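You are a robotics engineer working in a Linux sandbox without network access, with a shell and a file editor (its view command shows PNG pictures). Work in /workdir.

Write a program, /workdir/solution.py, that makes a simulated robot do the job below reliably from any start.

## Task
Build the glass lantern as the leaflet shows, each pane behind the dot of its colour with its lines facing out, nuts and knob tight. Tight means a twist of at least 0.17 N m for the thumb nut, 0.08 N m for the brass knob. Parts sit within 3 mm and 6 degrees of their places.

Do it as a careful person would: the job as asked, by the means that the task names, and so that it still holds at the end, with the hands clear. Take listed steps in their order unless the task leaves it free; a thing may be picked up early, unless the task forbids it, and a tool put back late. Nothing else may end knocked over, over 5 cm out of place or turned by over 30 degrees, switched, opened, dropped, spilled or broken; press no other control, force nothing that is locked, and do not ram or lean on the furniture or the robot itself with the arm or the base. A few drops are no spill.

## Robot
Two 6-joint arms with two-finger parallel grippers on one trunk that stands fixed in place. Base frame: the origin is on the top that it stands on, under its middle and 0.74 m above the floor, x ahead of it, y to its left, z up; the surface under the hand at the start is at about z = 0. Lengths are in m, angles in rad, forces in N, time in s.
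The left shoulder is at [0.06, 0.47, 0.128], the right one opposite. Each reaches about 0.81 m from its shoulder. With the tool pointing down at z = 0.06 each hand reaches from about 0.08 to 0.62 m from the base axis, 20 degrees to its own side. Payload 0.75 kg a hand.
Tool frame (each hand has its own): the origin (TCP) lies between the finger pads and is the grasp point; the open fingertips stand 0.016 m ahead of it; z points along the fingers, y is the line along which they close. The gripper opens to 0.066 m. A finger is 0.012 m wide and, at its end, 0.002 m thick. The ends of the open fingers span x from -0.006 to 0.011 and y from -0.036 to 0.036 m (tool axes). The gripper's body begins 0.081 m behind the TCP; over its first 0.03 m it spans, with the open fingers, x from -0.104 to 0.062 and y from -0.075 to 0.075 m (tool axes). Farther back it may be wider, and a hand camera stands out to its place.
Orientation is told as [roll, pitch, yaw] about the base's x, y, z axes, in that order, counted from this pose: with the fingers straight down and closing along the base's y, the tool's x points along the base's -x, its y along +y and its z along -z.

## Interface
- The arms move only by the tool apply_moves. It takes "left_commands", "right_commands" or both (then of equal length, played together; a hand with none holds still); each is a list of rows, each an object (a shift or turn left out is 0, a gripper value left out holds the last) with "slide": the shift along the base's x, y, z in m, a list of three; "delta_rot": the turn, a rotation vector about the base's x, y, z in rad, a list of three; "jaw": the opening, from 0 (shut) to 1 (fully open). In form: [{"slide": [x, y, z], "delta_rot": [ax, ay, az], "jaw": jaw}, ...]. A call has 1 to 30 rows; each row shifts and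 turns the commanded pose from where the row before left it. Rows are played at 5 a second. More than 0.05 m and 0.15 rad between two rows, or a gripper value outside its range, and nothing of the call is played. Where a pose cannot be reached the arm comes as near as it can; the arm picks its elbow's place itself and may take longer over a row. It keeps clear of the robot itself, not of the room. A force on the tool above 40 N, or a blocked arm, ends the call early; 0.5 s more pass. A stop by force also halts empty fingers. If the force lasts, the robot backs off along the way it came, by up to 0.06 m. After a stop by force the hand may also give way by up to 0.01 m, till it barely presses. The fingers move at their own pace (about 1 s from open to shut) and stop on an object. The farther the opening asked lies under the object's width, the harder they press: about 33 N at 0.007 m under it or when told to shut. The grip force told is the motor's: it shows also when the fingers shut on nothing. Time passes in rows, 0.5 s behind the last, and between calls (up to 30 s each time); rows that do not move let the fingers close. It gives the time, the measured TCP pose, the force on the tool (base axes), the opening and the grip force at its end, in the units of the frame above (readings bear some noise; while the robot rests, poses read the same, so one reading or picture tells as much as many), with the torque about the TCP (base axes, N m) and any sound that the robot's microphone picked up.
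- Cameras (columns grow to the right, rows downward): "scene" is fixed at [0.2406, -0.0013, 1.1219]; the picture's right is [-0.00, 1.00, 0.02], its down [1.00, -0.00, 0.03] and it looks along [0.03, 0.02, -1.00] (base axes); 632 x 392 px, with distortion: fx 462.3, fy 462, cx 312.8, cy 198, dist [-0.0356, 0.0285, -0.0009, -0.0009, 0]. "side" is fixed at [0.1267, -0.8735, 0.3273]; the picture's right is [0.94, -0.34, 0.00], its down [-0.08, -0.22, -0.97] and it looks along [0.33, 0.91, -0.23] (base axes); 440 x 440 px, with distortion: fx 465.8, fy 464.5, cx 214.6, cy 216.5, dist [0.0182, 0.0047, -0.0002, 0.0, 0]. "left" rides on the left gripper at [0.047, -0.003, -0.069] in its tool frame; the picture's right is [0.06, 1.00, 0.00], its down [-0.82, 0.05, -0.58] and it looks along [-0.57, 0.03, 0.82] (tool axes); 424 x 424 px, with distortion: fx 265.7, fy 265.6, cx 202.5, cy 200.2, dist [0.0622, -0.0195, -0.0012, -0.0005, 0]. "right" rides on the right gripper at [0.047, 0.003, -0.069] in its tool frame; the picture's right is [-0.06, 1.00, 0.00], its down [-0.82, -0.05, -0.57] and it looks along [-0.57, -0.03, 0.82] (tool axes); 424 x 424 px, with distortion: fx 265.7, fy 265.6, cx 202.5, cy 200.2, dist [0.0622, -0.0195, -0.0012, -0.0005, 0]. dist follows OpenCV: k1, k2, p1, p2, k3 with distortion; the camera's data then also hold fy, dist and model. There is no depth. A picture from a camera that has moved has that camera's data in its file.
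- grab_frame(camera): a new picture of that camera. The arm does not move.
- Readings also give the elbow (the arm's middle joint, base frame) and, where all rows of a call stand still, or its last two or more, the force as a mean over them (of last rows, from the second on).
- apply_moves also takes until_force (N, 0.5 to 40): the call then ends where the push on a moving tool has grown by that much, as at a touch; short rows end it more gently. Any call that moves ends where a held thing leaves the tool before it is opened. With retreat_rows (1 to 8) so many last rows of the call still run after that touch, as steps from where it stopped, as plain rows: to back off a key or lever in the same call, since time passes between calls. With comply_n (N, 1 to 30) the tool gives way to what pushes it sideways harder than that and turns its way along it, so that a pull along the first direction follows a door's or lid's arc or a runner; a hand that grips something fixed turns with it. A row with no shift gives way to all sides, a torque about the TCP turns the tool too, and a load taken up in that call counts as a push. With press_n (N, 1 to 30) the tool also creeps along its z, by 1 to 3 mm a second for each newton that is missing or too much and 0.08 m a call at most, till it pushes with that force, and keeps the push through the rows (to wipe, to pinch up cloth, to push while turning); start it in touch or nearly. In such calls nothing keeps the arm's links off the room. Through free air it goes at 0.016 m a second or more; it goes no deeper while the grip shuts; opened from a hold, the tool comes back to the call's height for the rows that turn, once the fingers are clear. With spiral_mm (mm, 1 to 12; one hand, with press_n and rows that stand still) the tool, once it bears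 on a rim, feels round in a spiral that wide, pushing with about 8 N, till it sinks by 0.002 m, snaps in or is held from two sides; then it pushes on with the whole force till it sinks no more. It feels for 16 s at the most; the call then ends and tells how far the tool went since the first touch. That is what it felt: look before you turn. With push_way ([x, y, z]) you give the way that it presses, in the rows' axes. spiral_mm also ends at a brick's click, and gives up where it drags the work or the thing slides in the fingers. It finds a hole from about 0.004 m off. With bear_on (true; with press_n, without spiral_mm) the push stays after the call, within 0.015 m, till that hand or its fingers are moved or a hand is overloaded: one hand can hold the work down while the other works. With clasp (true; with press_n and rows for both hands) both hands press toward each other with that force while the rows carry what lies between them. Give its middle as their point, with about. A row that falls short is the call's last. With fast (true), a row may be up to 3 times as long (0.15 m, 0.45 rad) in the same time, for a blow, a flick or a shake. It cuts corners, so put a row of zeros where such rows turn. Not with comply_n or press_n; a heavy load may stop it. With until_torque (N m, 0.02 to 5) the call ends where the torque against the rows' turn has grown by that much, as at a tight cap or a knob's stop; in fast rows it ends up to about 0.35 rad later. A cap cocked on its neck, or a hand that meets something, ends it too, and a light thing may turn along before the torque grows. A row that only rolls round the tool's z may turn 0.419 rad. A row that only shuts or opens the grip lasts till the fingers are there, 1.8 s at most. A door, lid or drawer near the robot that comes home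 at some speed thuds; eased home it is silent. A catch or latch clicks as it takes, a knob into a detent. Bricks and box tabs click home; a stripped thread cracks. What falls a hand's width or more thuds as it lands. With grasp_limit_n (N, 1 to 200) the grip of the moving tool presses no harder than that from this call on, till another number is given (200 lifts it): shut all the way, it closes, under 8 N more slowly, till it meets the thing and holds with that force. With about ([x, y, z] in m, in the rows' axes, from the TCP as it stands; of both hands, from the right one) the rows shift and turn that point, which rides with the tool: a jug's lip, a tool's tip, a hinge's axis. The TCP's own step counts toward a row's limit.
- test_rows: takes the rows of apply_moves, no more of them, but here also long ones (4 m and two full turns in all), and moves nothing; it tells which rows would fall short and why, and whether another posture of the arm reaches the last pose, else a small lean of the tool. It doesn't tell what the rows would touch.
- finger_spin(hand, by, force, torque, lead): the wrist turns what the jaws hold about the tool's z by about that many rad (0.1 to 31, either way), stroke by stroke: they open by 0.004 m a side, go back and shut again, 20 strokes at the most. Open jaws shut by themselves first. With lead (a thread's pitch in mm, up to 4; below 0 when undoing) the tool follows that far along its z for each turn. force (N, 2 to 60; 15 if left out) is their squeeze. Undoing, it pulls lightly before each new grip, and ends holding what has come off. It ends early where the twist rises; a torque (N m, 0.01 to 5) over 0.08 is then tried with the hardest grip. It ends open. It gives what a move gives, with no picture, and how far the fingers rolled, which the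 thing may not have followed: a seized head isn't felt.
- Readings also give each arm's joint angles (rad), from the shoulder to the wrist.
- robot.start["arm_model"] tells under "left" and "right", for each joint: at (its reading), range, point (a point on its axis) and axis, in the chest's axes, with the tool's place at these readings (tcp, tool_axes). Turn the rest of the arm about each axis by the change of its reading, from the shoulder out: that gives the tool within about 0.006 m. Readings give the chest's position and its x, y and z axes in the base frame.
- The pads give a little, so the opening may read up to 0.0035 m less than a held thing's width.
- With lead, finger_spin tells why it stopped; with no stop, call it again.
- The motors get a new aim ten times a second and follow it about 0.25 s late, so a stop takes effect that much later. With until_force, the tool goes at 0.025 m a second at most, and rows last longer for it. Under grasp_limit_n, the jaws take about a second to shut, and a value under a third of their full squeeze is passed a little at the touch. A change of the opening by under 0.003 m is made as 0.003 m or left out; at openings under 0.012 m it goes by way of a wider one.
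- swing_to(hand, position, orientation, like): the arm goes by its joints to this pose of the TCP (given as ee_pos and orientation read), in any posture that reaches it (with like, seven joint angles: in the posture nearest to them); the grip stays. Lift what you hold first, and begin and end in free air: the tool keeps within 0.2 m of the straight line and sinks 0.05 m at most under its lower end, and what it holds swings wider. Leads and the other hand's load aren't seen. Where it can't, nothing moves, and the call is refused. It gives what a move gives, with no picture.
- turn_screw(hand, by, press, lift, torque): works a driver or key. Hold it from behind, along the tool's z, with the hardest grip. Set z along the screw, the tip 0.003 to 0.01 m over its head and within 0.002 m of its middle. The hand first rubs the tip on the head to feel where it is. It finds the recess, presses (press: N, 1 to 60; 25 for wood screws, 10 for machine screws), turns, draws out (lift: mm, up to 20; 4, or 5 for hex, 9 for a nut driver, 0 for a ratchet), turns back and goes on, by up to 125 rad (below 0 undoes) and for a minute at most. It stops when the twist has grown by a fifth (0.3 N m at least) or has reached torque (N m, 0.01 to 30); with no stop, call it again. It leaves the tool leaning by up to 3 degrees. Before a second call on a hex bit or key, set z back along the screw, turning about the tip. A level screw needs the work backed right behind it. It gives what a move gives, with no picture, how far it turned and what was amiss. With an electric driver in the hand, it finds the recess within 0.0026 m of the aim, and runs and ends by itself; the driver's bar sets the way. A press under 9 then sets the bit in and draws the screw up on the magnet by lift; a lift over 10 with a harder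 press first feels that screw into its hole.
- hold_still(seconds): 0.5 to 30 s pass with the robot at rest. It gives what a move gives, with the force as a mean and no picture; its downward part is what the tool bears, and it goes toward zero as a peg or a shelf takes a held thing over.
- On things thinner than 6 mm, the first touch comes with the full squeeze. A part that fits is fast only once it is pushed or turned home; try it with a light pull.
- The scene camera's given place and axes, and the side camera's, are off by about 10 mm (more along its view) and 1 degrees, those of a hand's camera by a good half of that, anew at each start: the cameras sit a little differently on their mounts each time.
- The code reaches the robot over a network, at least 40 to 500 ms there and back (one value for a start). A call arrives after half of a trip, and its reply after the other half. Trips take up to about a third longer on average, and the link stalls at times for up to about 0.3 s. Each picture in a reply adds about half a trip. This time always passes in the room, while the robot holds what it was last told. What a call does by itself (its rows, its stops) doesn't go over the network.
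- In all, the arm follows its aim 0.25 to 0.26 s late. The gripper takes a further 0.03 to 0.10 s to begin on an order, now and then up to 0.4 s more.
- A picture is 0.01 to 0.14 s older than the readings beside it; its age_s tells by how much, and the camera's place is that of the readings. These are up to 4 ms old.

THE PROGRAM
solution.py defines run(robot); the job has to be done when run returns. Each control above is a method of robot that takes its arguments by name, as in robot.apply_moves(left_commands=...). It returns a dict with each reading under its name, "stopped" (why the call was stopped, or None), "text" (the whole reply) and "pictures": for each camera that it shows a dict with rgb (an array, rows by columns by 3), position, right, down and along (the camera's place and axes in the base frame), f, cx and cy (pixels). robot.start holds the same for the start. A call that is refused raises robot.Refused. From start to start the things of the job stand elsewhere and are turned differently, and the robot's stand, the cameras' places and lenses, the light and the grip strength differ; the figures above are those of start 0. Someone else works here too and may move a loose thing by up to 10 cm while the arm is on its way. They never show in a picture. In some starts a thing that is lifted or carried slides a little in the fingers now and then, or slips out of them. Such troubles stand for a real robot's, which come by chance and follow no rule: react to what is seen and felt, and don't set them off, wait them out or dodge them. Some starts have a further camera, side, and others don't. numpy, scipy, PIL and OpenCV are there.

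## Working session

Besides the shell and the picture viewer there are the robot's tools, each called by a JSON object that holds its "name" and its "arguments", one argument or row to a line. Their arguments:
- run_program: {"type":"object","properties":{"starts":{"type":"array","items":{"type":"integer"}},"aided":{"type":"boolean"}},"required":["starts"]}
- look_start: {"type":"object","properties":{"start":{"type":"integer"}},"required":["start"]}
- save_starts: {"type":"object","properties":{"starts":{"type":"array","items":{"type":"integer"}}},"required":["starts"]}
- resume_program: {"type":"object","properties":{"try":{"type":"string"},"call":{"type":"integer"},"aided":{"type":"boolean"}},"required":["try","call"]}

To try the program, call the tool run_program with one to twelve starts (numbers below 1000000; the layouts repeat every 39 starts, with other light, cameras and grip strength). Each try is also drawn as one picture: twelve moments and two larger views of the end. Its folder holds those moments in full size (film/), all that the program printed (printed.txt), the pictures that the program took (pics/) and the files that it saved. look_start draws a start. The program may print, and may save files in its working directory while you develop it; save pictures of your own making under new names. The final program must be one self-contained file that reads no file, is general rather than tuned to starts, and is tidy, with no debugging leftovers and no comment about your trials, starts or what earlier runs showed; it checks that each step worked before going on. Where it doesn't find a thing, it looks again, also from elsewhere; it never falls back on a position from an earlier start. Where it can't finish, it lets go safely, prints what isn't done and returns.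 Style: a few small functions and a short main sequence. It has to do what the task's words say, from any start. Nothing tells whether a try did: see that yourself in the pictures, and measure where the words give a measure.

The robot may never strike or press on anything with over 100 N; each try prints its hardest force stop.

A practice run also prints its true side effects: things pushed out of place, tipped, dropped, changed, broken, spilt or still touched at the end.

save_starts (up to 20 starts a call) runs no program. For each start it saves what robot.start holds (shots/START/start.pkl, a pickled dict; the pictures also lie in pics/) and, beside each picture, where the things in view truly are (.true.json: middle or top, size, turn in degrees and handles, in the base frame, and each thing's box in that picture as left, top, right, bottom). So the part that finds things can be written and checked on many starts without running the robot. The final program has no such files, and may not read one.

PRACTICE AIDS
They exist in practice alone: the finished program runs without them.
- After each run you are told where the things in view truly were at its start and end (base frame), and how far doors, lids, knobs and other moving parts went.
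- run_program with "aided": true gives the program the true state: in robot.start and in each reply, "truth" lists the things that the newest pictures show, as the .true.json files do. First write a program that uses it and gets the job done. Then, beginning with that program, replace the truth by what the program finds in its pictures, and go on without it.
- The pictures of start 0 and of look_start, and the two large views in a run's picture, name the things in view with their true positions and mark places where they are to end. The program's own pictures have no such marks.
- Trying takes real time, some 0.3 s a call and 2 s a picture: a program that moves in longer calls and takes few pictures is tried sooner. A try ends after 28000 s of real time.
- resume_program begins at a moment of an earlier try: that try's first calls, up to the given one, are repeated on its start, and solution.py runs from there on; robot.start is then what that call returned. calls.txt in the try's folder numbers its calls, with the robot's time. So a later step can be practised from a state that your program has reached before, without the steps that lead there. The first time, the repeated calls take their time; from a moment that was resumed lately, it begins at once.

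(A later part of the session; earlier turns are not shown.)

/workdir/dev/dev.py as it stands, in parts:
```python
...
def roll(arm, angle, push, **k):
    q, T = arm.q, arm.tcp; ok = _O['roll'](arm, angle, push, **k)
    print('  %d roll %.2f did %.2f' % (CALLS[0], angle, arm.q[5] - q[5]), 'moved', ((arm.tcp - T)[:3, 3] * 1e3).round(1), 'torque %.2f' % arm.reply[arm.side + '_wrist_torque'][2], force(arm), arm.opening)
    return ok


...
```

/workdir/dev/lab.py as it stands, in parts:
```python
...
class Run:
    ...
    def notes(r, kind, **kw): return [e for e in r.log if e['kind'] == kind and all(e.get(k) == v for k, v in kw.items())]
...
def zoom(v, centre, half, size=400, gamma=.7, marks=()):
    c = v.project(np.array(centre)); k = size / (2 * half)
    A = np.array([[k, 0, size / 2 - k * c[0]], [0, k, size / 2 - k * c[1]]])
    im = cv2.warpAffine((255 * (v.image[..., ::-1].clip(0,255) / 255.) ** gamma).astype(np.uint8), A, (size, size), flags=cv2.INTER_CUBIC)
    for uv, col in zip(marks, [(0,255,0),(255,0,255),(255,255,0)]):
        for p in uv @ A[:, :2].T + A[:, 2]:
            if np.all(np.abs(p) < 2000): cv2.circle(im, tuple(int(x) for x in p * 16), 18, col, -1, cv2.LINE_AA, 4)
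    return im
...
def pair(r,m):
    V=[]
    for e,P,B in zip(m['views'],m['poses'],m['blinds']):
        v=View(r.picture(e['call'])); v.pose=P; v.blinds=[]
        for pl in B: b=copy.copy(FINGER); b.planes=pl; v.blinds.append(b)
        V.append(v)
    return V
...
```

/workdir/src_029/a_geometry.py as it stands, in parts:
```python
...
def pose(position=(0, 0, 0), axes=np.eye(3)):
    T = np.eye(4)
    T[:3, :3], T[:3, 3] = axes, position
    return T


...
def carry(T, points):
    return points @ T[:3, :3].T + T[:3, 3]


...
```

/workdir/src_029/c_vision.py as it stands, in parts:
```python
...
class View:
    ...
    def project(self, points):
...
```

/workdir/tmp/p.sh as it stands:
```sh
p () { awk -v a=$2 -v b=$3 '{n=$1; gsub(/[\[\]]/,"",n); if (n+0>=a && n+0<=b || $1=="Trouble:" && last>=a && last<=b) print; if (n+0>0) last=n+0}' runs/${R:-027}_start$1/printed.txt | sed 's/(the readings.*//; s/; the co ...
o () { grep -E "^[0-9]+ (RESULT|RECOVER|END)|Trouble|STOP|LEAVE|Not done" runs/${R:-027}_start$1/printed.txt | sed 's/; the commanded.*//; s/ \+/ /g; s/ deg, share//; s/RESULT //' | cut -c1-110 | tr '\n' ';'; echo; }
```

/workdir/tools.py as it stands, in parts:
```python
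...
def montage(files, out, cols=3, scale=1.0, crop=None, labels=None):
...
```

```bash
cd /workdir; . tmp/p.sh; export R=029; q () { W=110 p $1 $2 $3 | grep -E "roll|grip|TIGHT|Trouble|STOP" | sed 's/STOP apply_moves stopped in//; s/: the commanded.*//' ; }; q 89 880 1335
```

```text
 880 grip nut opening 0.0221 off 0.2 0.7 0 h 1.6
 881 roll -0.35 did -0.34 moved [-0.1 0.1 0.1] torque -0.03 [-1.9 1.8 -2.4] 0.0221
 882 roll 3.90 did 3.89 moved [-0.8 -0.3 -0.7] torque 0.03 [-1.5 5. 0. ] 0.0221
 882 TIGHT False push 4 torques -0.03 0.03 [-1.5 5. 0. ]
 895 grip nut opening 0.0221 off -0.1 0.1 2.3 h 1.4
 896 roll -0.35 did -0.35 moved [-0.3 0.2 0.1] torque -0.07 [ 2.9 -1.9 -0.2] 0.0221
 897 roll 3.90 did 3.89 moved [-0.7 -1.4 -0.8] torque 0.06 [ 1.5 -3.7 1. ] 0.0221
 897 TIGHT False push 4 torques -0.07 0.06 [ 1.5 -3.7 1. ]
 910 grip nut opening 0.0221 off 1.1 0.6 0.6 h 0.2
 911 roll -0.35 did -0.34 moved [0.1 0. 0.1] torque -0.08 [ 8.5 -17.8 11.4] 0.0221
 912 roll 3.90 did 3.90 moved [ 0.2 0.2 -0.8] torque 0.08 [ 1.9 -3.5 4.5] 0.0221
 912 TIGHT False push 4 torques -0.08 0.08 [ 1.9 -3.5 4.5]
 919 grip nut opening 0.0221 off 1.1 0.4 0.1 h 0.1
 920 roll -0.35 did -0.34 moved [ 0.1 -0.1 -0. ] torque -0.06 [ 7.4 -15.3 12.3] 0.0221
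 921 roll 3.90 did 3.90 moved [ 0.2 0.7 -0.7] torque 0.07 [-0.9 2.8 2.1] 0.0221
 921 TIGHT False push 5 torques -0.06 0.07 [-0.9 2.8 2.1]
 928 grip nut opening 0.0221 off 0.2 0 -0.5 h -0.5
 929 roll -0.35 did -0.34 moved [-0.1 0. -0. ] torque -0.05 [ 4. -6.1 3.1] 0.0221
 [930]  row 30 (left hand): the held thing left the tool
Trouble: the nut has slipped from the fingers
 1008 M regrip 0.86/106 L 0.78/297 off 0.6 0 -0.1 0 tilt 0 0 | part -0.5 0.2 -0.2
 1015 grip nut opening 0.0238 off -0.1 0.4 -0.5 h 0.2
 1016 roll -0.35 did -0.34 moved [-0.3 -0.5 -0.3] torque -0.12 [ 5.5 -9.3 7.5] 0.0224
 [1017]  row 9 (left hand): the torque grew by the amount asked
 1017 roll 3.90 did 0.89 moved [-7.9 -1.7 -0.4] torque -0.11 [-1. 2.9 -1.8] 0.0215
 1018 roll 0.00 did -0.01 moved [ 0. -0.1 -0.1] torque -0.12 [ 4. -10.9 17. ] 0.0215
 1019 TIGHT True push 4 torques -0.12 -0.11 -0.12 0.31 [-0.3 -1. 9.7]
 1032 grip nut opening 0.0238 off 0.1 0.1 1.9 
 1046 roll 5.16 did 5.15 moved [-0.7 -0. -2. ] torque 0.08 [ 1.5 -7.3 10.3] 0.0224
 1058 grip nut opening 0.0221 off -0.5 0.5 -1.1 h 4.4
 1060 roll 5.51 did 5.50 moved [-1.8 1.1 -0.8] torque 0.04 [-0.2 -7. 5.8] 0.0221
 1073 grip nut opening 0.0221 off 0.3 0 -0.3 h 3.7
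 1075 roll 5.50 did 5.49 moved [-0.3 0.2 -0.9] torque 0.08 [-1.4 4.3 -0.2] 0.0221
 1082 grip nut opening 0.0221 off -1.1 0.2 1.3 h 2.9
 1084 roll 5.49 did 5.49 moved [-1.6 0.7 -1. ] torque 0.04 [ 1.1 -10.7 11.4] 0.0221
 1094 grip nut opening 0.0221 off 0.1 0 1.0 h 2.8
 1096 roll 5.50 did 5.50 moved [ 0.1 0.5 -0.9] torque 0.04 [ 0. -4.9 2.9] 0.0221
 1109 grip nut opening 0.0221 off 0.2 0.7 0.3 h 1.1
 1110 roll -0.35 did -0.35 moved [-0.1 0.1 0.1] torque -0.06 [ 0.6 -1. -0.2] 0.0221
 1111 roll 3.90 did 3.89 moved [-1.3 0.9 -0.6] torque 0.02 [ 0.9 -6.9 3.8] 0.0221
 1111 TIGHT False push 4 torques -0.06 0.02 [ 0.9 -6.9 3.8]
 1124 grip nut opening 0.0221 off -0.3 0.1 1.6 h 0.2
 1125 roll -0.35 did -0.34 moved [-0.4 0.2 0. ] torque -0.06 [ 1.2 -7.8 6. ] 0.0221
 1126 roll 3.90 did 3.90 moved [-2.3 -0.7 -0.2] torque 0.10 [-2.7 5.8 0.3] 0.0221
 1126 TIGHT False push 4 torques -0.06 0.10 [-2.7 5.8 0.3]
 1139 grip nut opening 0.0221 off -0.1 0.1 0.5 h -0.9
 1140 roll -0.35 did -0.34 moved [-0.2 0.3 0.1] torque -0.05 [-0.6 3. 1.5] 0.0221
 1141 roll 3.90 did 3.88 moved [-2.4 -0.1 -1.1] torque 0.37 [-3.2 6.1 0.4] 0.0224
 1142 roll 0.00 did 0.00 moved [-0. -0. -0.] torque 0.05 [-1.1 6. -0.4] 0.0224
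 1143 TIGHT True push 5 torques -0.05 0.37 0.05 0.39 [-1.7 2.1 2.1]
 1159 grip nut opening 0.0238 off -1.9 0.9 0.7 
 1178 grip nut opening 0.0224 off 0.9 1.4 1.9 
 1198 roll 5.18 did 5.18 moved [-1.6 0.8 -2.6] torque 0.04 [-2. -0.7 0.9] 0.0224
 1210 grip nut opening 0.0221 off 0.2 -0.3 0.4 h 4.9
 1212 roll 5.50 did 5.50 moved [ 0.3 -0.7 -1.1] torque 0.05 [-0.7 -1.3 0.5] 0.0221
 1219 grip nut opening 0.0221 off 0.4 -0.2 -0.2 h 3.9
 1221 roll 5.50 did 5.50 moved [ 0.1 -0. -1. ] torque 0.06 [ 1.4 -0.1 0. ] 0.0221
 1228 grip nut opening 0.0221 off 0.2 -0.3 1.5 h 3.1
 1230 roll 5.50 did 5.50 moved [ 0.1 -0.2 -1.1] torque 0.05 [ 2.4 -2.1 3.1] 0.0221
 1240 grip nut opening 0.0221 off 0.6 -0.4 1.6 h 2.2
 1242 roll 5.51 did 5.51 moved [-0.3 -0.2 -0.9] torque 0.03 [-1.2 -4.7 -2.3] 0.0221
 1252 grip nut opening 0.0221 off -0.3 -0.1 1.8 h 1.8
 1253 roll -0.35 did -0.34 moved [ 0. -0.4 0. ] torque -0.06 [4.6 7.4 8.1] 0.0221
 1254 roll 3.90 did 3.89 moved [ 1.8 -0.3 -0.8] torque 0.06 [2.2 1.7 6.8] 0.0221
 1254 TIGHT False push 4 torques -0.06 0.06 [2.2 1.7 6.8]
 1264 grip nut opening 0.0224 off -1.0 -0.1 1.7 h 1.0
 1265 roll -0.35 did -0.34 moved [ 0.4 -0.7 0.1] torque -0.08 [3.6 5.6 5.1] 0.0221
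 [1266]  row 29 (right hand): the torque grew by the amount asked
 1266 roll 3.90 did 3.79 moved [ 2.6 -1. -0.6] torque -0.13 [-0.8 -2.7 -2.4] 0.0221
 1267 roll 0.00 did -0.01 moved [-0. 0. -0.1] torque -0.06 [0.6 3.3 8.5] 0.0221
 1275 TIGHT False push 4 torques -0.08 -0.13 -0.06 0.12 0.10 0.14 0.14 0.14 0.13 0.13 0.14 [ 4.4 7.3 16.7]
 1297 grip nut opening 0.0221 off -0.2 -0.1 2.4 h 0.9
 1298 roll -0.35 did -0.35 moved [ 0. -0.1 -0. ] torque -0.05 [3.2 7.4 7.8] 0.0221
 1299 roll 3.90 did 3.89 moved [ 0.5 -0.3 -0.4] torque 0.18 [ 4.4 7.3 10.6] 0.0221
 1300 roll 0.00 did 0.00 moved [ 0. -0. -0.] torque 0.01 [ 5.3 10.2 13.2] 0.0221
 1308 TIGHT False push 4 torques -0.05 0.18 0.01 0.19 0.16 0.22 0.23 0.22 0.20 0.23 0.20 [2.9 3.6 7.4]
 1321 grip nut opening 0.0221 off -0.4 0.1 1.9 h 0.2
 1322 roll -0.35 did -0.34 moved [ 0.4 -0.2 0. ] torque -0.13 [2.7 6.6 4.2] 0.0224
 [1323]  row 4 (right hand): the torque grew by the amount asked
 1323 roll 3.90 did 0.17 moved [-0.6 -0. -0.1] torque -0.30 [-2.3 -3.1 -1.7] 0.0221
 1324 roll 0.00 did -0.01 moved [-0. -0. -0.1] torque -0.20 [ 2.1 6.9 14.3] 0.0221
 1328 TIGHT True push 4 torques -0.13 -0.30 -0.20 0.28 0.30 0.26 0.31 [ 0.4 0.6 10.6]
```

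```bash
cd /workdir; cat > tmp/a.py <<'E'
from dev.lab import *
import sys
r=Run('029_start'+sys.argv[1]); a,b=int(sys.argv[2]),int(sys.argv[3])
for n in range(a,b+1):
    name,kw,q=r.replies[n]
    if name!='apply_moves': continue
    side='left' if 'left_commands' in kw else 'right'; rows=kw[side+'_commands']
    rz=sum(x.get('delta_rot',[0,0,0])[2] for x in rows)
    print(n,side[0],len(rows),'rz %.3f'%rz,'jaw' if any('jaw' in x for x in rows) else '', 'ut' if 'until_torque' in kw else '','t %.1f'%q['time'],'q5 %.3f'%q[side+'_joint angles'][6],(np.array(q[side+'_ee_pos'])*1e3).round(1),'M',np.round(q[side+'_wrist_torque'],2),'F',np.round(q[side+'_ft_force'],0),q[side+'_gripper_width'],q[side+'_finger_force'],(q['stopped'] or '')[10:50])
if len(sys.argv)>4: print(r.replies[int(sys.argv[4])][2]['text'])
E
./py tmp/a.py 89 1264 1329 1266 | grep -v "rz -\?0.00[0-9]  *t" | cut -c1-170
```

```text
1264 r 1 rz 0.000 jaw  t 2547.7 q5 -2.300 [249.3 -95.2 152.6] M [-0.07  0.07  0.  ] F [-1. -1.  4.] 0.0224 30.0 
1265 r 5 rz 0.353   t 2549.5 q5 -2.641 [249.7 -95.9 152.7] M [-0.03  0.12 -0.08] F [4. 6. 5.] 0.0221 29.8 
1266 r 30 rz -3.910  ut t 2558.3 q5 1.143 [252.3 -96.9 152.1] M [ 0.06 -0.11 -0.13] F [-1. -3. -2.] 0.0221 29.8  row 29 (right hand): the torque grew by
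1268 r 4 rz -0.039   t 2561.7 q5 1.166 [252.3 -96.9 152. ] M [ 0.33 -0.07  0.12] F [1. 1. 7.] 0.0221 30.2 
1269 r 4 rz -0.021   t 2563.2 q5 1.182 [252.3 -97.  152. ] M [ 0.44 -0.23  0.1 ] F [-2. -3.  4.] 0.0221 29.7 
1270 r 4 rz -0.023   t 2564.8 q5 1.210 [252.3 -97.  152. ] M [ 0.53 -0.21  0.14] F [-1. -4.  4.] 0.0221 30.0 
1271 r 4 rz -0.019   t 2566.4 q5 1.229 [252.2 -97.1 152. ] M [ 0.39 -0.13  0.14] F [-0. -2.  7.] 0.0221 29.8 
1272 r 4 rz -0.019   t 2568.0 q5 1.246 [252.2 -97.1 152. ] M [-0.2   0.27  0.14] F [ 4.  7. 16.] 0.0221 30.0 
1273 r 4 rz -0.019   t 2569.5 q5 1.265 [252.2 -97.1 152. ] M [ 0.33 -0.11  0.13] F [-1. -2.  7.] 0.0221 30.3 
1274 r 4 rz -0.020   t 2571.1 q5 1.283 [252.2 -97.2 152. ] M [ 0.48 -0.15  0.13] F [-2. -3.  4.] 0.0221 30.0 
1275 r 4 rz -0.020   t 2572.7 q5 1.307 [252.2 -97.2 152. ] M [-0.25  0.28  0.14] F [ 4.  7. 17.] 0.0221 29.8 
1276 r 2 rz 0.018   t 2573.8 q5 1.309 [252.3 -97.2 152. ] M [-0.19  0.27 -0.12] F [4. 7. 7.] 0.0221 29.8 
1277 r 1 rz 0.000 jaw  t 2576.1 q5 1.307 [252.1 -98.5 152.3] M [-0.25  0.08  0.02] F [-1. -2.  0.] 0.0393 0.1 
1278 r 30 rz 3.142   t 2582.9 q5 -1.836 [248.8 -93.1 152.5] M [-0.67  0.27  0.04] F [ 4.  9. 19.] 0.0396 1.0 
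1282 r 6 rz -0.022   t 2586.8 q5 -1.833 [251.  -97.3 151.6] M [-0.12  0.07  0.04] F [-0.  2. 11.] 0.0389 0.0 
1297 r 1 rz 0.000 jaw  t 2601.0 q5 -1.827 [250.1 -96.6 152.4] M [ 0.1  -0.15 -0.04] F [-2. -3.  4.] 0.0221 30.5 
1298 r 5 rz 0.354   t 2602.7 q5 -2.176 [250.1 -96.7 152.4] M [-0.23  0.06 -0.05] F [3. 7. 8.] 0.0221 29.9 
1299 r 30 rz -3.902  ut t 2609.9 q5 1.709 [250.6 -97.  152. ] M [-0.49  0.13  0.18] F [ 4.  7. 11.] 0.0221 29.6 
1300 r 5 rz 0.015   t 2611.7 q5 1.710 [250.6 -97.  152. ] M [-0.41  0.4   0.01] F [ 5. 10. 13.] 0.0221 30.0 
1301 r 4 rz -0.032   t 2613.2 q5 1.730 [250.6 -97.  152. ] M [-0.49  0.46  0.19] F [ 6. 10. 14.] 0.0221 30.3 
1302 r 4 rz -0.015   t 2614.8 q5 1.742 [250.6 -97.1 152. ] M [-0.55  0.43  0.16] F [ 6. 11. 14.] 0.0221 30.0 
1303 r 4 rz -0.017   t 2616.3 q5 1.763 [250.5 -97.1 152.1] M [-0.57  0.54  0.22] F [ 8. 12. 16.] 0.0221 29.7 
1304 r 4 rz -0.012   t 2617.9 q5 1.770 [250.5 -97.2 152.1] M [0.08 0.13 0.23] F [1. 1. 5.] 0.0221 29.8 
1305 r 4 rz -0.011   t 2619.4 q5 1.782 [250.5 -97.2 152.1] M [-0.18  0.27  0.22] F [3. 3. 7.] 0.0221 29.8 
1306 r 4 rz -0.012   t 2621.1 q5 1.796 [250.5 -97.2 152.1] M [-0.49  0.4   0.2 ] F [ 5.  8. 11.] 0.0221 29.8 
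1307 r 4 rz -0.014   t 2622.6 q5 1.810 [250.5 -97.2 152.1] M [-0.37  0.41  0.23] F [ 5.  8. 10.] 0.0221 30.1 
1308 r 4 rz -0.011   t 2624.2 q5 1.815 [250.4 -97.3 152.1] M [-0.18  0.26  0.2 ] F [3. 4. 7.] 0.0221 29.8 
1309 r 2 rz 0.017   t 2625.3 q5 1.815 [250.5 -97.3 152.1] M [-0.39  0.37 -0.04] F [4. 6. 4.] 0.0221 29.6 
1310 r 1 rz 0.000 jaw  t 2626.5 q5 1.817 [251.3 -96.5 152.4] M [0.11 0.   0.01] F [2. 5. 2.] 0.0393 0.0 
1311 r 30 rz 3.564   t 2633.3 q5 -1.754 [250.7 -96.6 163.6] M [ 0.16 -0.16  0.02] F [ -8. -14.  -6.] 0.0393 0.0 
1312 r 7 rz 0.357   t 2635.4 q5 -2.112 [251.6 -96.2 152.3] M [-0.29  0.14 -0.02] F [1. 4. 6.] 0.0393 0.0 
1321 r 1 rz 0.000 jaw  t 2643.1 q5 -2.103 [249.3 -96.9 152.3] M [ 0.15 -0.03  0.01] F [-2. -4.  5.] 0.0221 30.4 
1322 r 5 rz 0.348   t 2644.9 q5 -2.442 [249.7 -97.1 152.3] M [-0.16  0.12 -0.13] F [3. 7. 4.] 0.0224 30.4 
1323 r 30 rz -3.912  ut t 2646.4 q5 -2.269 [249.1 -97.1 152.2] M [ 0.38 -0.07 -0.3 ] F [-2. -3. -2.] 0.0221 29.6  row 4 (right hand): the torque grew by 
1325 r 4 rz -0.052   t 2649.8 q5 -2.255 [249.  -97.1 152. ] M [-0.12  0.07  0.28] F [ 2.  4. 11.] 0.0221 29.9 
1329 r 2 rz 0.043   t 2655.7 q5 -2.246 [249.  -97.1 152. ] M [-0.17  0.2  -0.2 ] F [2. 3. 6.] 0.0221 30.4 
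time: 2558.3
left_ee_pos: [0.3665, 0.0413, 0.1983]
left_orientation: [-0.011, -0.756, -2.222]
left_ft_force: [-0.1, -0.9, -0.2]
left_wrist_torque: [0.0, -0.02, -0.02]
left_gripper_width: 0.0653
left_finger_force: 0.1
left_joint angles: [0.688, 0.543, 0.0, 1.061, 0.756, 1.531, -1.569]
left_elbow: [0.2189, 0.3389, 0.3539]
right_ee_pos: [0.2523, -0.0969, 0.1521]
right_orientation: [0.003, -0.016, -0.042]
right_ft_force: [-0.8, -2.7, -2.4]
right_wrist_torque: [0.06, -0.11, -0.13]
right_gripper_width: 0.0221
right_finger_force: 29.8
right_joint angles: [1.101, 0.22, 0.0, 1.539, -0.012, 1.374, 1.143]
right_elbow: [0.1158, -0.36, 0.408]
right joints allow a turn about the tool's z of: [1.92, -4.189]
chest position: [0.0, 0.0, 0.1282]
chest axes: [[1.0, 0.0, 0.0], [0.0, 1.0, 0.0], [0.0, 0.0, 1.0]]
stopped in row 29 (right hand): the torque grew by the amount asked; the commanded pose is now the measured one
```

```bash
cd /workdir; cat > tmp/a.py <<'E'
from dev.lab import *
import sys
for st in sys.argv[1:]:
    r=Run('029_start'+st); print('==',st); prev=None
    for n in sorted(r.replies):
        name,kw,q=r.replies[n]
        if name!='apply_moves': continue
        side='left' if 'left_commands' in kw else 'right'; rows=kw[side+'_commands']
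        if kw.get('until_torque') and prev is not None:
            M=q[side+'_wrist_torque'][2]
            if q['stopped'] or M>.11 or abs(q[side+'_gripper_width']-prev[side+'_gripper_width'])>.0004:
                print(n,side[0],len(rows),'ut',kw['until_torque'],'dt %.1f'%(q['time']-prev['time']),'did %.2f'%(q[side+'_joint angles'][6]-prev[side+'_joint angles'][6]),((np.array(q[side+'_ee_pos'])-prev[side+'_ee_pos'])*1e3).round(1),'M %.2f -> %.2f'%(prev[side+'_wrist_torque'][2],M),'w %.1f -> %.1f'%(1e3*prev[side+'_gripper_width'],1e3*q[side+'_gripper_width']),(q['stopped'] or '')[11:50].replace(' hand): the',''))
        prev=q
    del r
E
./py tmp/a.py 86 89 90 91 92 93 96 97
```

```text
== 86
931 l 30 ut 0.15 dt 11.4 did -3.88 [13.3  4.  -0.6] M -0.07 -> 0.09 w 22.4 -> 10.3 
1019 l 30 ut 0.15 dt 2.0 did -0.47 [-0.4 -0.5 -0.3] M -0.29 -> 0.05 w 23.2 -> 23.2 row 6 (left torque grew by t
1045 l 30 ut 0.15 dt 3.4 did -0.97 [-6.8  1.3 -2.1] M -0.29 -> -0.10 w 23.2 -> 21.7 row 9 (left torque grew by t
1074 l 30 ut 0.15 dt 2.5 did -0.66 [-8.9  0.1 -0.2] M -0.04 -> -0.07 w 23.2 -> 17.5 row 7 (left torque grew by t
1158 l 30 ut 0.15 dt 9.4 did -3.88 [10.4  4.2 -1.8] M -0.05 -> 0.15 w 23.6 -> 16.7 
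== 89
930 l 30 ut 0.15 dt 8.6 did -3.89 [14.1 10.7 -2.5] M -0.05 -> -0.05 w 22.1 -> 0.0 row 30 (left held thing left
1017 l 30 ut 0.15 dt 2.8 did -0.89 [-7.9 -1.7 -0.4] M -0.12 -> -0.11 w 22.4 -> 21.5 row 9 (left torque grew by t
1141 l 30 ut 0.15 dt 10.4 did -3.88 [-2.4 -0.1 -1.1] M -0.05 -> 0.37 w 22.1 -> 22.4 
1266 r 30 ut 0.15 dt 8.8 did 3.78 [ 2.6 -1.  -0.6] M -0.08 -> -0.13 w 22.1 -> 22.1 row 29 (right torque grew by
1299 r 30 ut 0.15 dt 7.2 did 3.89 [ 0.5 -0.3 -0.4] M -0.05 -> 0.18 w 22.1 -> 22.1 
1323 r 30 ut 0.15 dt 1.5 did 0.17 [-0.6  0.  -0.1] M -0.13 -> -0.30 w 22.4 -> 22.1 row 4 (right torque grew by 
1497 r 30 ut 0.08 dt 9.1 did 3.89 [ -3.5   0.6 -10.6] M -0.04 -> -0.02 w 23.8 -> 21.5 row 30 (right torque grew by
== 90
958 l 30 ut 0.15 dt 9.1 did -3.87 [ 1.1  0.6 -0.6] M -0.06 -> 0.46 w 22.1 -> 23.1 
999 l 30 ut 0.15 dt 8.7 did -3.96 [ 2.8  1.  -2.8] M -0.04 -> 0.05 w 24.1 -> 22.4 
1131 l 30 ut 0.15 dt 6.7 did -3.86 [-1.  -0.2 -1.1] M -0.06 -> 0.21 w 22.1 -> 22.1 
1149 l 30 ut 0.15 dt 6.7 did -2.27 [-7.4  4.4  0. ] M -0.05 -> -0.01 w 22.1 -> 0.0 row 18 (left held thing left
1233 l 30 ut 0.15 dt 1.8 did -0.35 [ 0.6  0.6 -0.4] M -0.17 -> -0.31 w 22.4 -> 22.1 row 5 (left torque grew by t
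1378 r 30 ut 0.15 dt 7.9 did 2.54 [ 2.  -6.9  0.3] M -0.06 -> -0.03 w 22.1 -> 0.0 row 20 (right held thing lef
1460 r 30 ut 0.15 dt 1.6 did 0.18 [ 1.8 -0.4 -0.1] M -0.44 -> -0.16 w 22.4 -> 22.4 row 5 (right torque grew by 
1565 r 30 ut 0.08 dt 6.7 did 3.90 [ 0.  -0.5 -1.8] M -0.04 -> 0.04 w 23.4 -> 23.8 
1601 r 30 ut 0.08 dt 9.1 did 3.89 [ 0.5 -2.1 -8.7] M -0.07 -> 0.18 w 23.8 -> 21.8 
== 91
1002 l 30 ut 0.15 dt 10.0 did -3.33 [ 8.2  5.9 -1.5] M -0.05 -> -0.06 w 22.2 -> 0.0 row 26 (left held thing left
1089 l 30 ut 0.15 dt 1.3 did -0.09 [ 0.4  0.6 -0.1] M -0.39 -> -0.28 w 22.2 -> 22.2 row 4 (left torque grew by t
1115 l 30 ut 0.15 dt 8.9 did -2.87 [-4.3  4.3 -0.4] M -0.15 -> -0.05 w 22.0 -> 0.0 row 23 (left held thing left
1202 l 30 ut 0.15 dt 3.0 did -0.70 [ 0.5 -0.4  0. ] M -0.31 -> -0.24 w 23.2 -> 22.2 row 8 (left torque grew by t
1225 l 30 ut 0.15 dt 3.2 did -0.86 [-11.4   4.1   0.3] M -0.04 -> -0.21 w 23.2 -> 12.3 row 9 (left force on the too
1309 l 30 ut 0.15 dt 1.4 did -0.12 [-0.3 -0.2  0. ] M -0.09 -> -0.22 w 22.2 -> 22.2 row 4 (left torque grew by t
1326 l 30 ut 0.15 dt 1.5 did -0.15 [0.3 0.1 0. ] M -0.46 -> -0.24 w 22.2 -> 22.2 row 4 (left torque grew by t
1349 l 30 ut 0.15 dt 1.6 did -0.32 [-0.2  0.9 -0.9] M -0.42 -> -0.19 w 23.6 -> 22.0 row 5 (left torque grew by t
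1375 l 30 ut 0.15 dt 3.7 did -1.20 [-16.8  -2.4  -1. ] M -0.35 -> 0.01 w 23.6 -> 0.0 row 11 (left held thing left
== 92
798 l 30 ut 0.15 dt 9.6 did -3.99 [ 3.6  3.2 -3.7] M 0.03 -> 0.12 w 22.3 -> 22.6 
894 l 30 ut 0.15 dt 6.7 did -3.88 [-0.1  0.1 -0.3] M -0.06 -> 0.25 w 22.0 -> 22.0 
1037 r 30 ut 0.15 dt 6.3 did 2.45 [-3.9 -5.3 -2.3] M -0.06 -> -0.02 w 22.0 -> 0.0 row 19 (right held thing lef
1119 r 30 ut 0.15 dt 2.9 did 0.55 [ 1.7 -0.3 -0.1] M -0.27 -> 0.01 w 22.0 -> 22.3 row 7 (right torque grew by 
1145 r 30 ut 0.15 dt 1.5 did 0.12 [-0.2  0.   0. ] M -0.22 -> -0.26 w 22.3 -> 22.0 row 4 (right torque grew by 
1168 r 30 ut 0.15 dt 8.8 did 3.89 [-15.2   5.1  -0.4] M -0.21 -> -0.02 w 22.0 -> 0.0 row 30 (right held thing lef
1250 r 30 ut 0.15 dt 1.8 did 0.29 [ 7.4 -1.2  0.2] M -0.13 -> 0.09 w 22.9 -> 18.6 row 4 (right torque grew by 
1332 r 30 ut 0.15 dt 1.7 did 0.29 [ 0.9  0.6 -0.6] M -0.47 -> -0.11 w 23.2 -> 22.3 row 5 (right torque grew by 
1451 r 30 ut 0.15 dt 4.6 did 1.31 [-0.1 -0.8 -0.3] M 0.01 -> -0.05 w 22.0 -> 22.0 row 12 (right torque grew by
1513 r 30 ut 0.15 dt 5.9 did 2.29 [ 1.1 -8.5  1.1] M -0.08 -> -0.01 w 22.0 -> 0.0 row 19 (right held thing lef
1595 r 30 ut 0.15 dt 1.9 did 0.40 [ 3.  -0.6 -0.8] M -0.43 -> -0.17 w 23.5 -> 22.3 row 6 (right torque grew by 
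1624 r 30 ut 0.15 dt 1.6 did 0.24 [ 1.5 -0.2 -0.5] M -0.43 -> -0.12 w 22.9 -> 22.3 row 5 (right torque grew by 
1769 r 30 ut 0.08 dt 8.3 did 3.88 [-1.6  0.3 -2.7] M -0.04 -> 0.34 w 23.8 -> 23.8 
== 93
918 l 30 ut 0.15 dt 8.6 did -3.87 [-0.6 -0.2 -0.8] M -0.06 -> 0.31 w 22.2 -> 22.2 
1053 r 30 ut 0.15 dt 7.5 did 3.88 [-0.5 -0.1 -0.5] M -0.03 -> 0.24 w 22.2 -> 22.2 
1071 r 30 ut 0.15 dt 1.5 did 0.22 [ 0.1 -0.3 -0.1] M -0.13 -> -0.14 w 22.2 -> 22.2 row 4 (right torque grew by 
1097 r 30 ut 0.15 dt 7.5 did 3.89 [-11.2   1.9  -0.4] M -0.08 -> 0.12 w 22.2 -> 17.0 
1179 r 30 ut 0.15 dt 1.3 did 0.09 [-0.6 -0.2 -0.3] M -0.54 -> -0.42 w 22.6 -> 22.2 row 4 (right torque grew by 
1328 r 30 ut 0.15 dt 7.0 did 2.10 [ 2.4 -9.3 -0.1] M -0.05 -> -0.17 w 22.2 -> 12.2 row 17 (right force on the t
1410 r 30 ut 0.15 dt 2.0 did 0.34 [ 6.8 -1.8 -0.6] M -0.20 -> 0.10 w 22.6 -> 17.0 row 5 (right torque grew by 
1499 r 30 ut 0.15 dt 1.6 did 0.30 [ 8.3 -4.   0.2] M -0.09 -> -0.13 w 21.5 -> 11.5 row 5 (right torque grew by 
== 96
1144 l 30 ut 0.15 dt 10.0 did -3.99 [ 2.3 -0.1 -1.1] M -0.01 -> 0.06 w 23.9 -> 22.6 
1246 l 30 ut 0.15 dt 9.2 did -3.89 [ 7.2  3.5 -1. ] M -0.09 -> 0.13 w 22.3 -> 20.8 
1267 l 30 ut 0.15 dt 5.6 did -1.77 [-8.4  2.9 -0.7] M 0.03 -> -0.01 w 22.9 -> 0.0 row 15 (left held thing left
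1354 l 30 ut 0.15 dt 2.0 did -0.43 [-2.8 -1.9 -1.3] M -0.34 -> -0.13 w 23.6 -> 22.3 row 6 (left torque grew by t
1377 l 30 ut 0.15 dt 5.2 did -2.01 [-8.1  3.7 -0.9] M -0.14 -> -0.01 w 22.3 -> 0.0 row 16 (left held thing left
1473 l 30 ut 0.15 dt 1.8 did -0.28 [-0.4 -0.1 -0.2] M -0.32 -> -0.14 w 23.2 -> 22.6 row 5 (left torque grew by t
1502 l 30 ut 0.15 dt 1.8 did -0.28 [-0.4  0.2 -0.6] M -0.36 -> -0.19 w 23.2 -> 22.3 row 5 (left torque grew by t
1525 l 30 ut 0.15 dt 2.2 did -0.46 [-1.1  0.2 -2.4] M -0.31 -> -0.20 w 23.6 -> 22.3 row 5 (left torque grew by t
1542 l 30 ut 0.15 dt 1.9 did -0.37 [ 0.4  0.7 -1.3] M -0.31 -> -0.19 w 23.6 -> 22.3 row 5 (left torque grew by t
1571 l 30 ut 0.15 dt 1.6 did -0.10 [-1.7  0.  -0.1] M -0.20 -> -0.22 w 22.9 -> 22.0 row 4 (left torque grew by t
1597 l 30 ut 0.15 dt 2.1 did -0.42 [-7.4 -0.6 -0.2] M -0.11 -> -0.12 w 22.0 -> 15.8 row 5 (left torque grew by t
== 97
873 l 30 ut 0.15 dt 1.9 did -0.35 [0.2 0.  0. ] M -0.01 -> -0.11 w 22.3 -> 22.3 row 5 (left torque grew by t
890 l 9 ut 0.15 dt 2.4 did -1.11 [ 0.3  1.4 -0.3] M 0.01 -> 0.15 w 22.3 -> 22.3 
974 l 30 ut 0.15 dt 8.6 did -3.88 [-2.  -0.9 -0.6] M -0.11 -> 0.28 w 22.3 -> 22.3 
1230 l 11 ut 0.15 dt 2.9 did -1.12 [-0.3 -0.5 -0.2] M -0.03 -> 0.14 w 22.3 -> 22.3 
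1628 l 13 ut 0.15 dt 3.3 did -1.43 [-0.9  0.5 -1. ] M -0.04 -> 0.41 w 23.8 -> 22.5 
1771 r 30 ut 0.15 dt 11.0 did 3.88 [-0.6 -0.2 -0.7] M -0.06 -> 0.37 w 22.3 -> 22.3 
1926 r 30 ut 0.08 dt 9.0 did 3.88 [ 1.1  0.5 -1.4] M -0.06 -> 0.27 w 23.8 -> 23.7 
```

```bash
cd /workdir; cat > tmp/a.py <<'E'
from dev.lab import *
r=Run('029_start89'); M=[m for m in r.notes('match') if m['call'] in (1263,1296,1320,1138)]
print([m['call'] for m in M])
ims=[];labs=[]
for m in M:
    v=pair(r,m)[1]; c=carry(m['seat'],.006*Z); e=m['views'][0]
    tips=carry(e['tcp'],np.array([[x,s*(e['opening']/2+y),.016] for x in np.linspace(-.0065,.0065,5) for s in (1,-1) for y in (0,.002)]))
    print(m['call'],'tips above seat',(tips[:,2]-m['seat'][2,3]).mean()*1e3)
    ims.append(zoom(v,c,.04*265/norm(v.pose[:3,3]-c),700,gamma=.5,marks=[v.project(tips)])); labs.append(str(m['call']))
montage(ims,'tmp/m1.png',2,labels=labs)
E
./py tmp/a.py; . tmp/p.sh; export R=029; for s in 86 89 90 91 92 93 96 97; do echo == $s; awk '/ grip nut/{o=$9; h=$11} / roll (3|4|5|2|1)/{if(h!="" && h<3){for(i=1;i<=NF;i++) if($i=="torque") t=$(i+1); printf "h%s z%s:%s  ", h,o,t}} /----/{print ""}' runs/029_start$s/printed.txt | grep .; done
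```

```text
[1138, 1263, 1296, 1320]
1138 tips above seat 2.2523689184899944
1263 tips above seat 2.782909116422408
1296 tips above seat 2.0069823586121776
1320 tips above seat 2.242515190328596
== 86
h2.5 z-0.7:0.03  h2.3 z0.1:0.08  h2.1 z-0.8:0.05  h1.5 z-1.9:0.07  h0.4 z-1.0:0.09  
h0.2 z2.8:0.05  h0.2 z1.2:-0.10  
== 89
h2.7 z0.3:0.04  h1.6 z-0.0:0.03  h1.4 z2.3:0.06  h0.2 z0.6:0.08  h0.1 z0.1:0.07  
h0.2 z-0.5:-0.11  
h2.9 z1.3:0.04  h2.8 z1.0:0.04  h1.1 z0.3:0.02  h0.2 z1.6:0.10  h-0.9 z0.5:0.37  
h2.2 z1.6:0.03  h1.8 z1.8:0.06  h1.0 z1.7:-0.13  h0.9 z2.4:0.18  h0.2 z1.9:-0.30  
h0.2 z1.9:-0.01  h0.2 z1.9:0.07  h0.2 z1.9:0.01  h0.2 z1.9:0.02  h0.2 z1.9:0.02  h0.2 z1.9:0.02  h0.2 z1.9:0.08  h0.2 z1.9:0.02  h0.2 z1.9:-0.02  
== 90
h2.4 z-1.2:0.04  h1.4 z-0.7:0.04  h0.9 z1.5:0.07  h0.0 z-1.0:0.46  
h2.5 z-0.3:0.08  h1.9 z0.6:0.05  h0.2 z-0.1:0.07  h-0.1 z0.6:0.04  h0.4 z-0.0:0.21  
h-0.3 z0.3:-0.31  
h2.9 z-0.9:0.04  h2.0 z0.8:0.04  h1.5 z-0.7:0.05  h0.8 z2.2:0.07  h0.7 z1.9:0.08  
h0.4 z1.6:-0.16  
h0.4 z1.6:0.05  h0.4 z1.6:0.03  h0.4 z1.6:0.05  h0.4 z1.6:0.04  h0.4 z1.6:0.07  h0.4 z1.6:0.04  h0.4 z1.6:0.06  h0.4 z1.6:0.02  h0.4 z1.6:0.18  
== 91
h2.6 z0.4:0.06  h2.2 z0.9:0.07  h1.2 z0.8:0.04  h0.7 z0.8:0.08  h0.2 z-1.2:0.06  
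h-0.4 z1.6:-0.28  
h-0.1 z2.2:-0.24  
h0.2 z2.4:-0.22  h-0.1 z2.1:-0.24  h-0.0 z1.7:-0.19  
== 92
h2.4 z-0.3:0.06  h1.5 z0.4:0.05  h1.0 z1.5:0.07  h0.6 z0.5:0.25  
h2.0 z-0.1:0.05  h1.3 z1.8:0.06  h0.8 z-0.1:0.01  h0.4 z1.6:0.11  
h-0.1 z2.0:0.01  h-0.2 z2.3:-0.26  
h-0.3 z1.5:-0.11  
h2.5 z0.7:-0.05  h2.3 z0.3:0.02  h2.1 z0.5:0.04  h1.3 z0.7:0.02  h-0.1 z1.8:0.08  
h0.3 z2.1:-0.17  h0.3 z1.7:-0.12  
h0.3 z1.7:0.05  h0.3 z1.7:0.05  h0.3 z1.7:0.09  h0.3 z1.7:0.05  h0.3 z1.7:0.08  h0.3 z1.7:0.08  h0.3 z1.7:0.00  h0.3 z1.7:0.34  
== 93
h2.5 z-0.3:0.02  h1.9 z-1.1:0.06  h1.2 z0.2:0.08  h0.6 z1.7:0.31  
h2.0 z1.4:0.06  h1.4 z3.1:0.03  h1.0 z1.2:0.06  h0.3 z2.8:0.24  h-0.3 z2.3:-0.14  
h-0.4 z2.3:-0.42  
h2.0 z0.7:0.04  h2.0 z1.4:0.07  h1.5 z-0.4:0.07  h1.0 z0.7:0.09  
== 96
h1.4 z1.7:0.03  h1.4 z0.0:0.07  h0.8 z2.0:0.13  
h-0.1 z-0.4:-0.13  
h0.2 z-0.8:-0.14  h0.2 z1.9:-0.19  h0.2 z0.5:-0.20  h-0.1 z0.8:-0.19  h-1.0 z2.1:-0.22  
== 97
h2.0 z-0.9:0.02  h1.2 z2.9:0.06  h0.6 z1.6:0.06  h0.1 z1.7:0.28  
h2.9 z0.9:0.10  h2.2 z-0.0:0.11  h1.6 z-1.8:0.14  h1.6 z-0.4:0.05  h1.1 z-0.3:0.04  h1.1 z1.0:0.05  h1.2 z-1.7:0.06  h0.9 z1.7:0.06  h1.1 z0.9:0.07  h0.6 z1.2:0.06  h0.9 z-1.2:0.05  h0.4 z0.5:0.08  h0.8 z-0.5:0.02  h0.1 z0.4:0.07  
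h0.5 z2.0:0.03  h0.6 z2.3:0.09  h0.2 z0.3:0.07  h0.1 z1.3:0.06  h-0.4 z1.2:0.07  h-0.1 z-0.5:0.08  
h-0.2 z1.8:0.41  
h2.4 z0.2:0.06  h1.5 z0.2:0.07  h1.0 z0.6:0.09  h0.6 z-1.1:0.37  
h0.6 z-1.1:0.02  h0.6 z-1.1:0.02  h0.6 z-1.1:0.07  h0.6 z-1.1:0.05  h0.6 z-1.1:0.11  h0.6 z-1.1:0.03  h0.6 z-1.1:0.06  h0.6 z-1.1:0.27  
```

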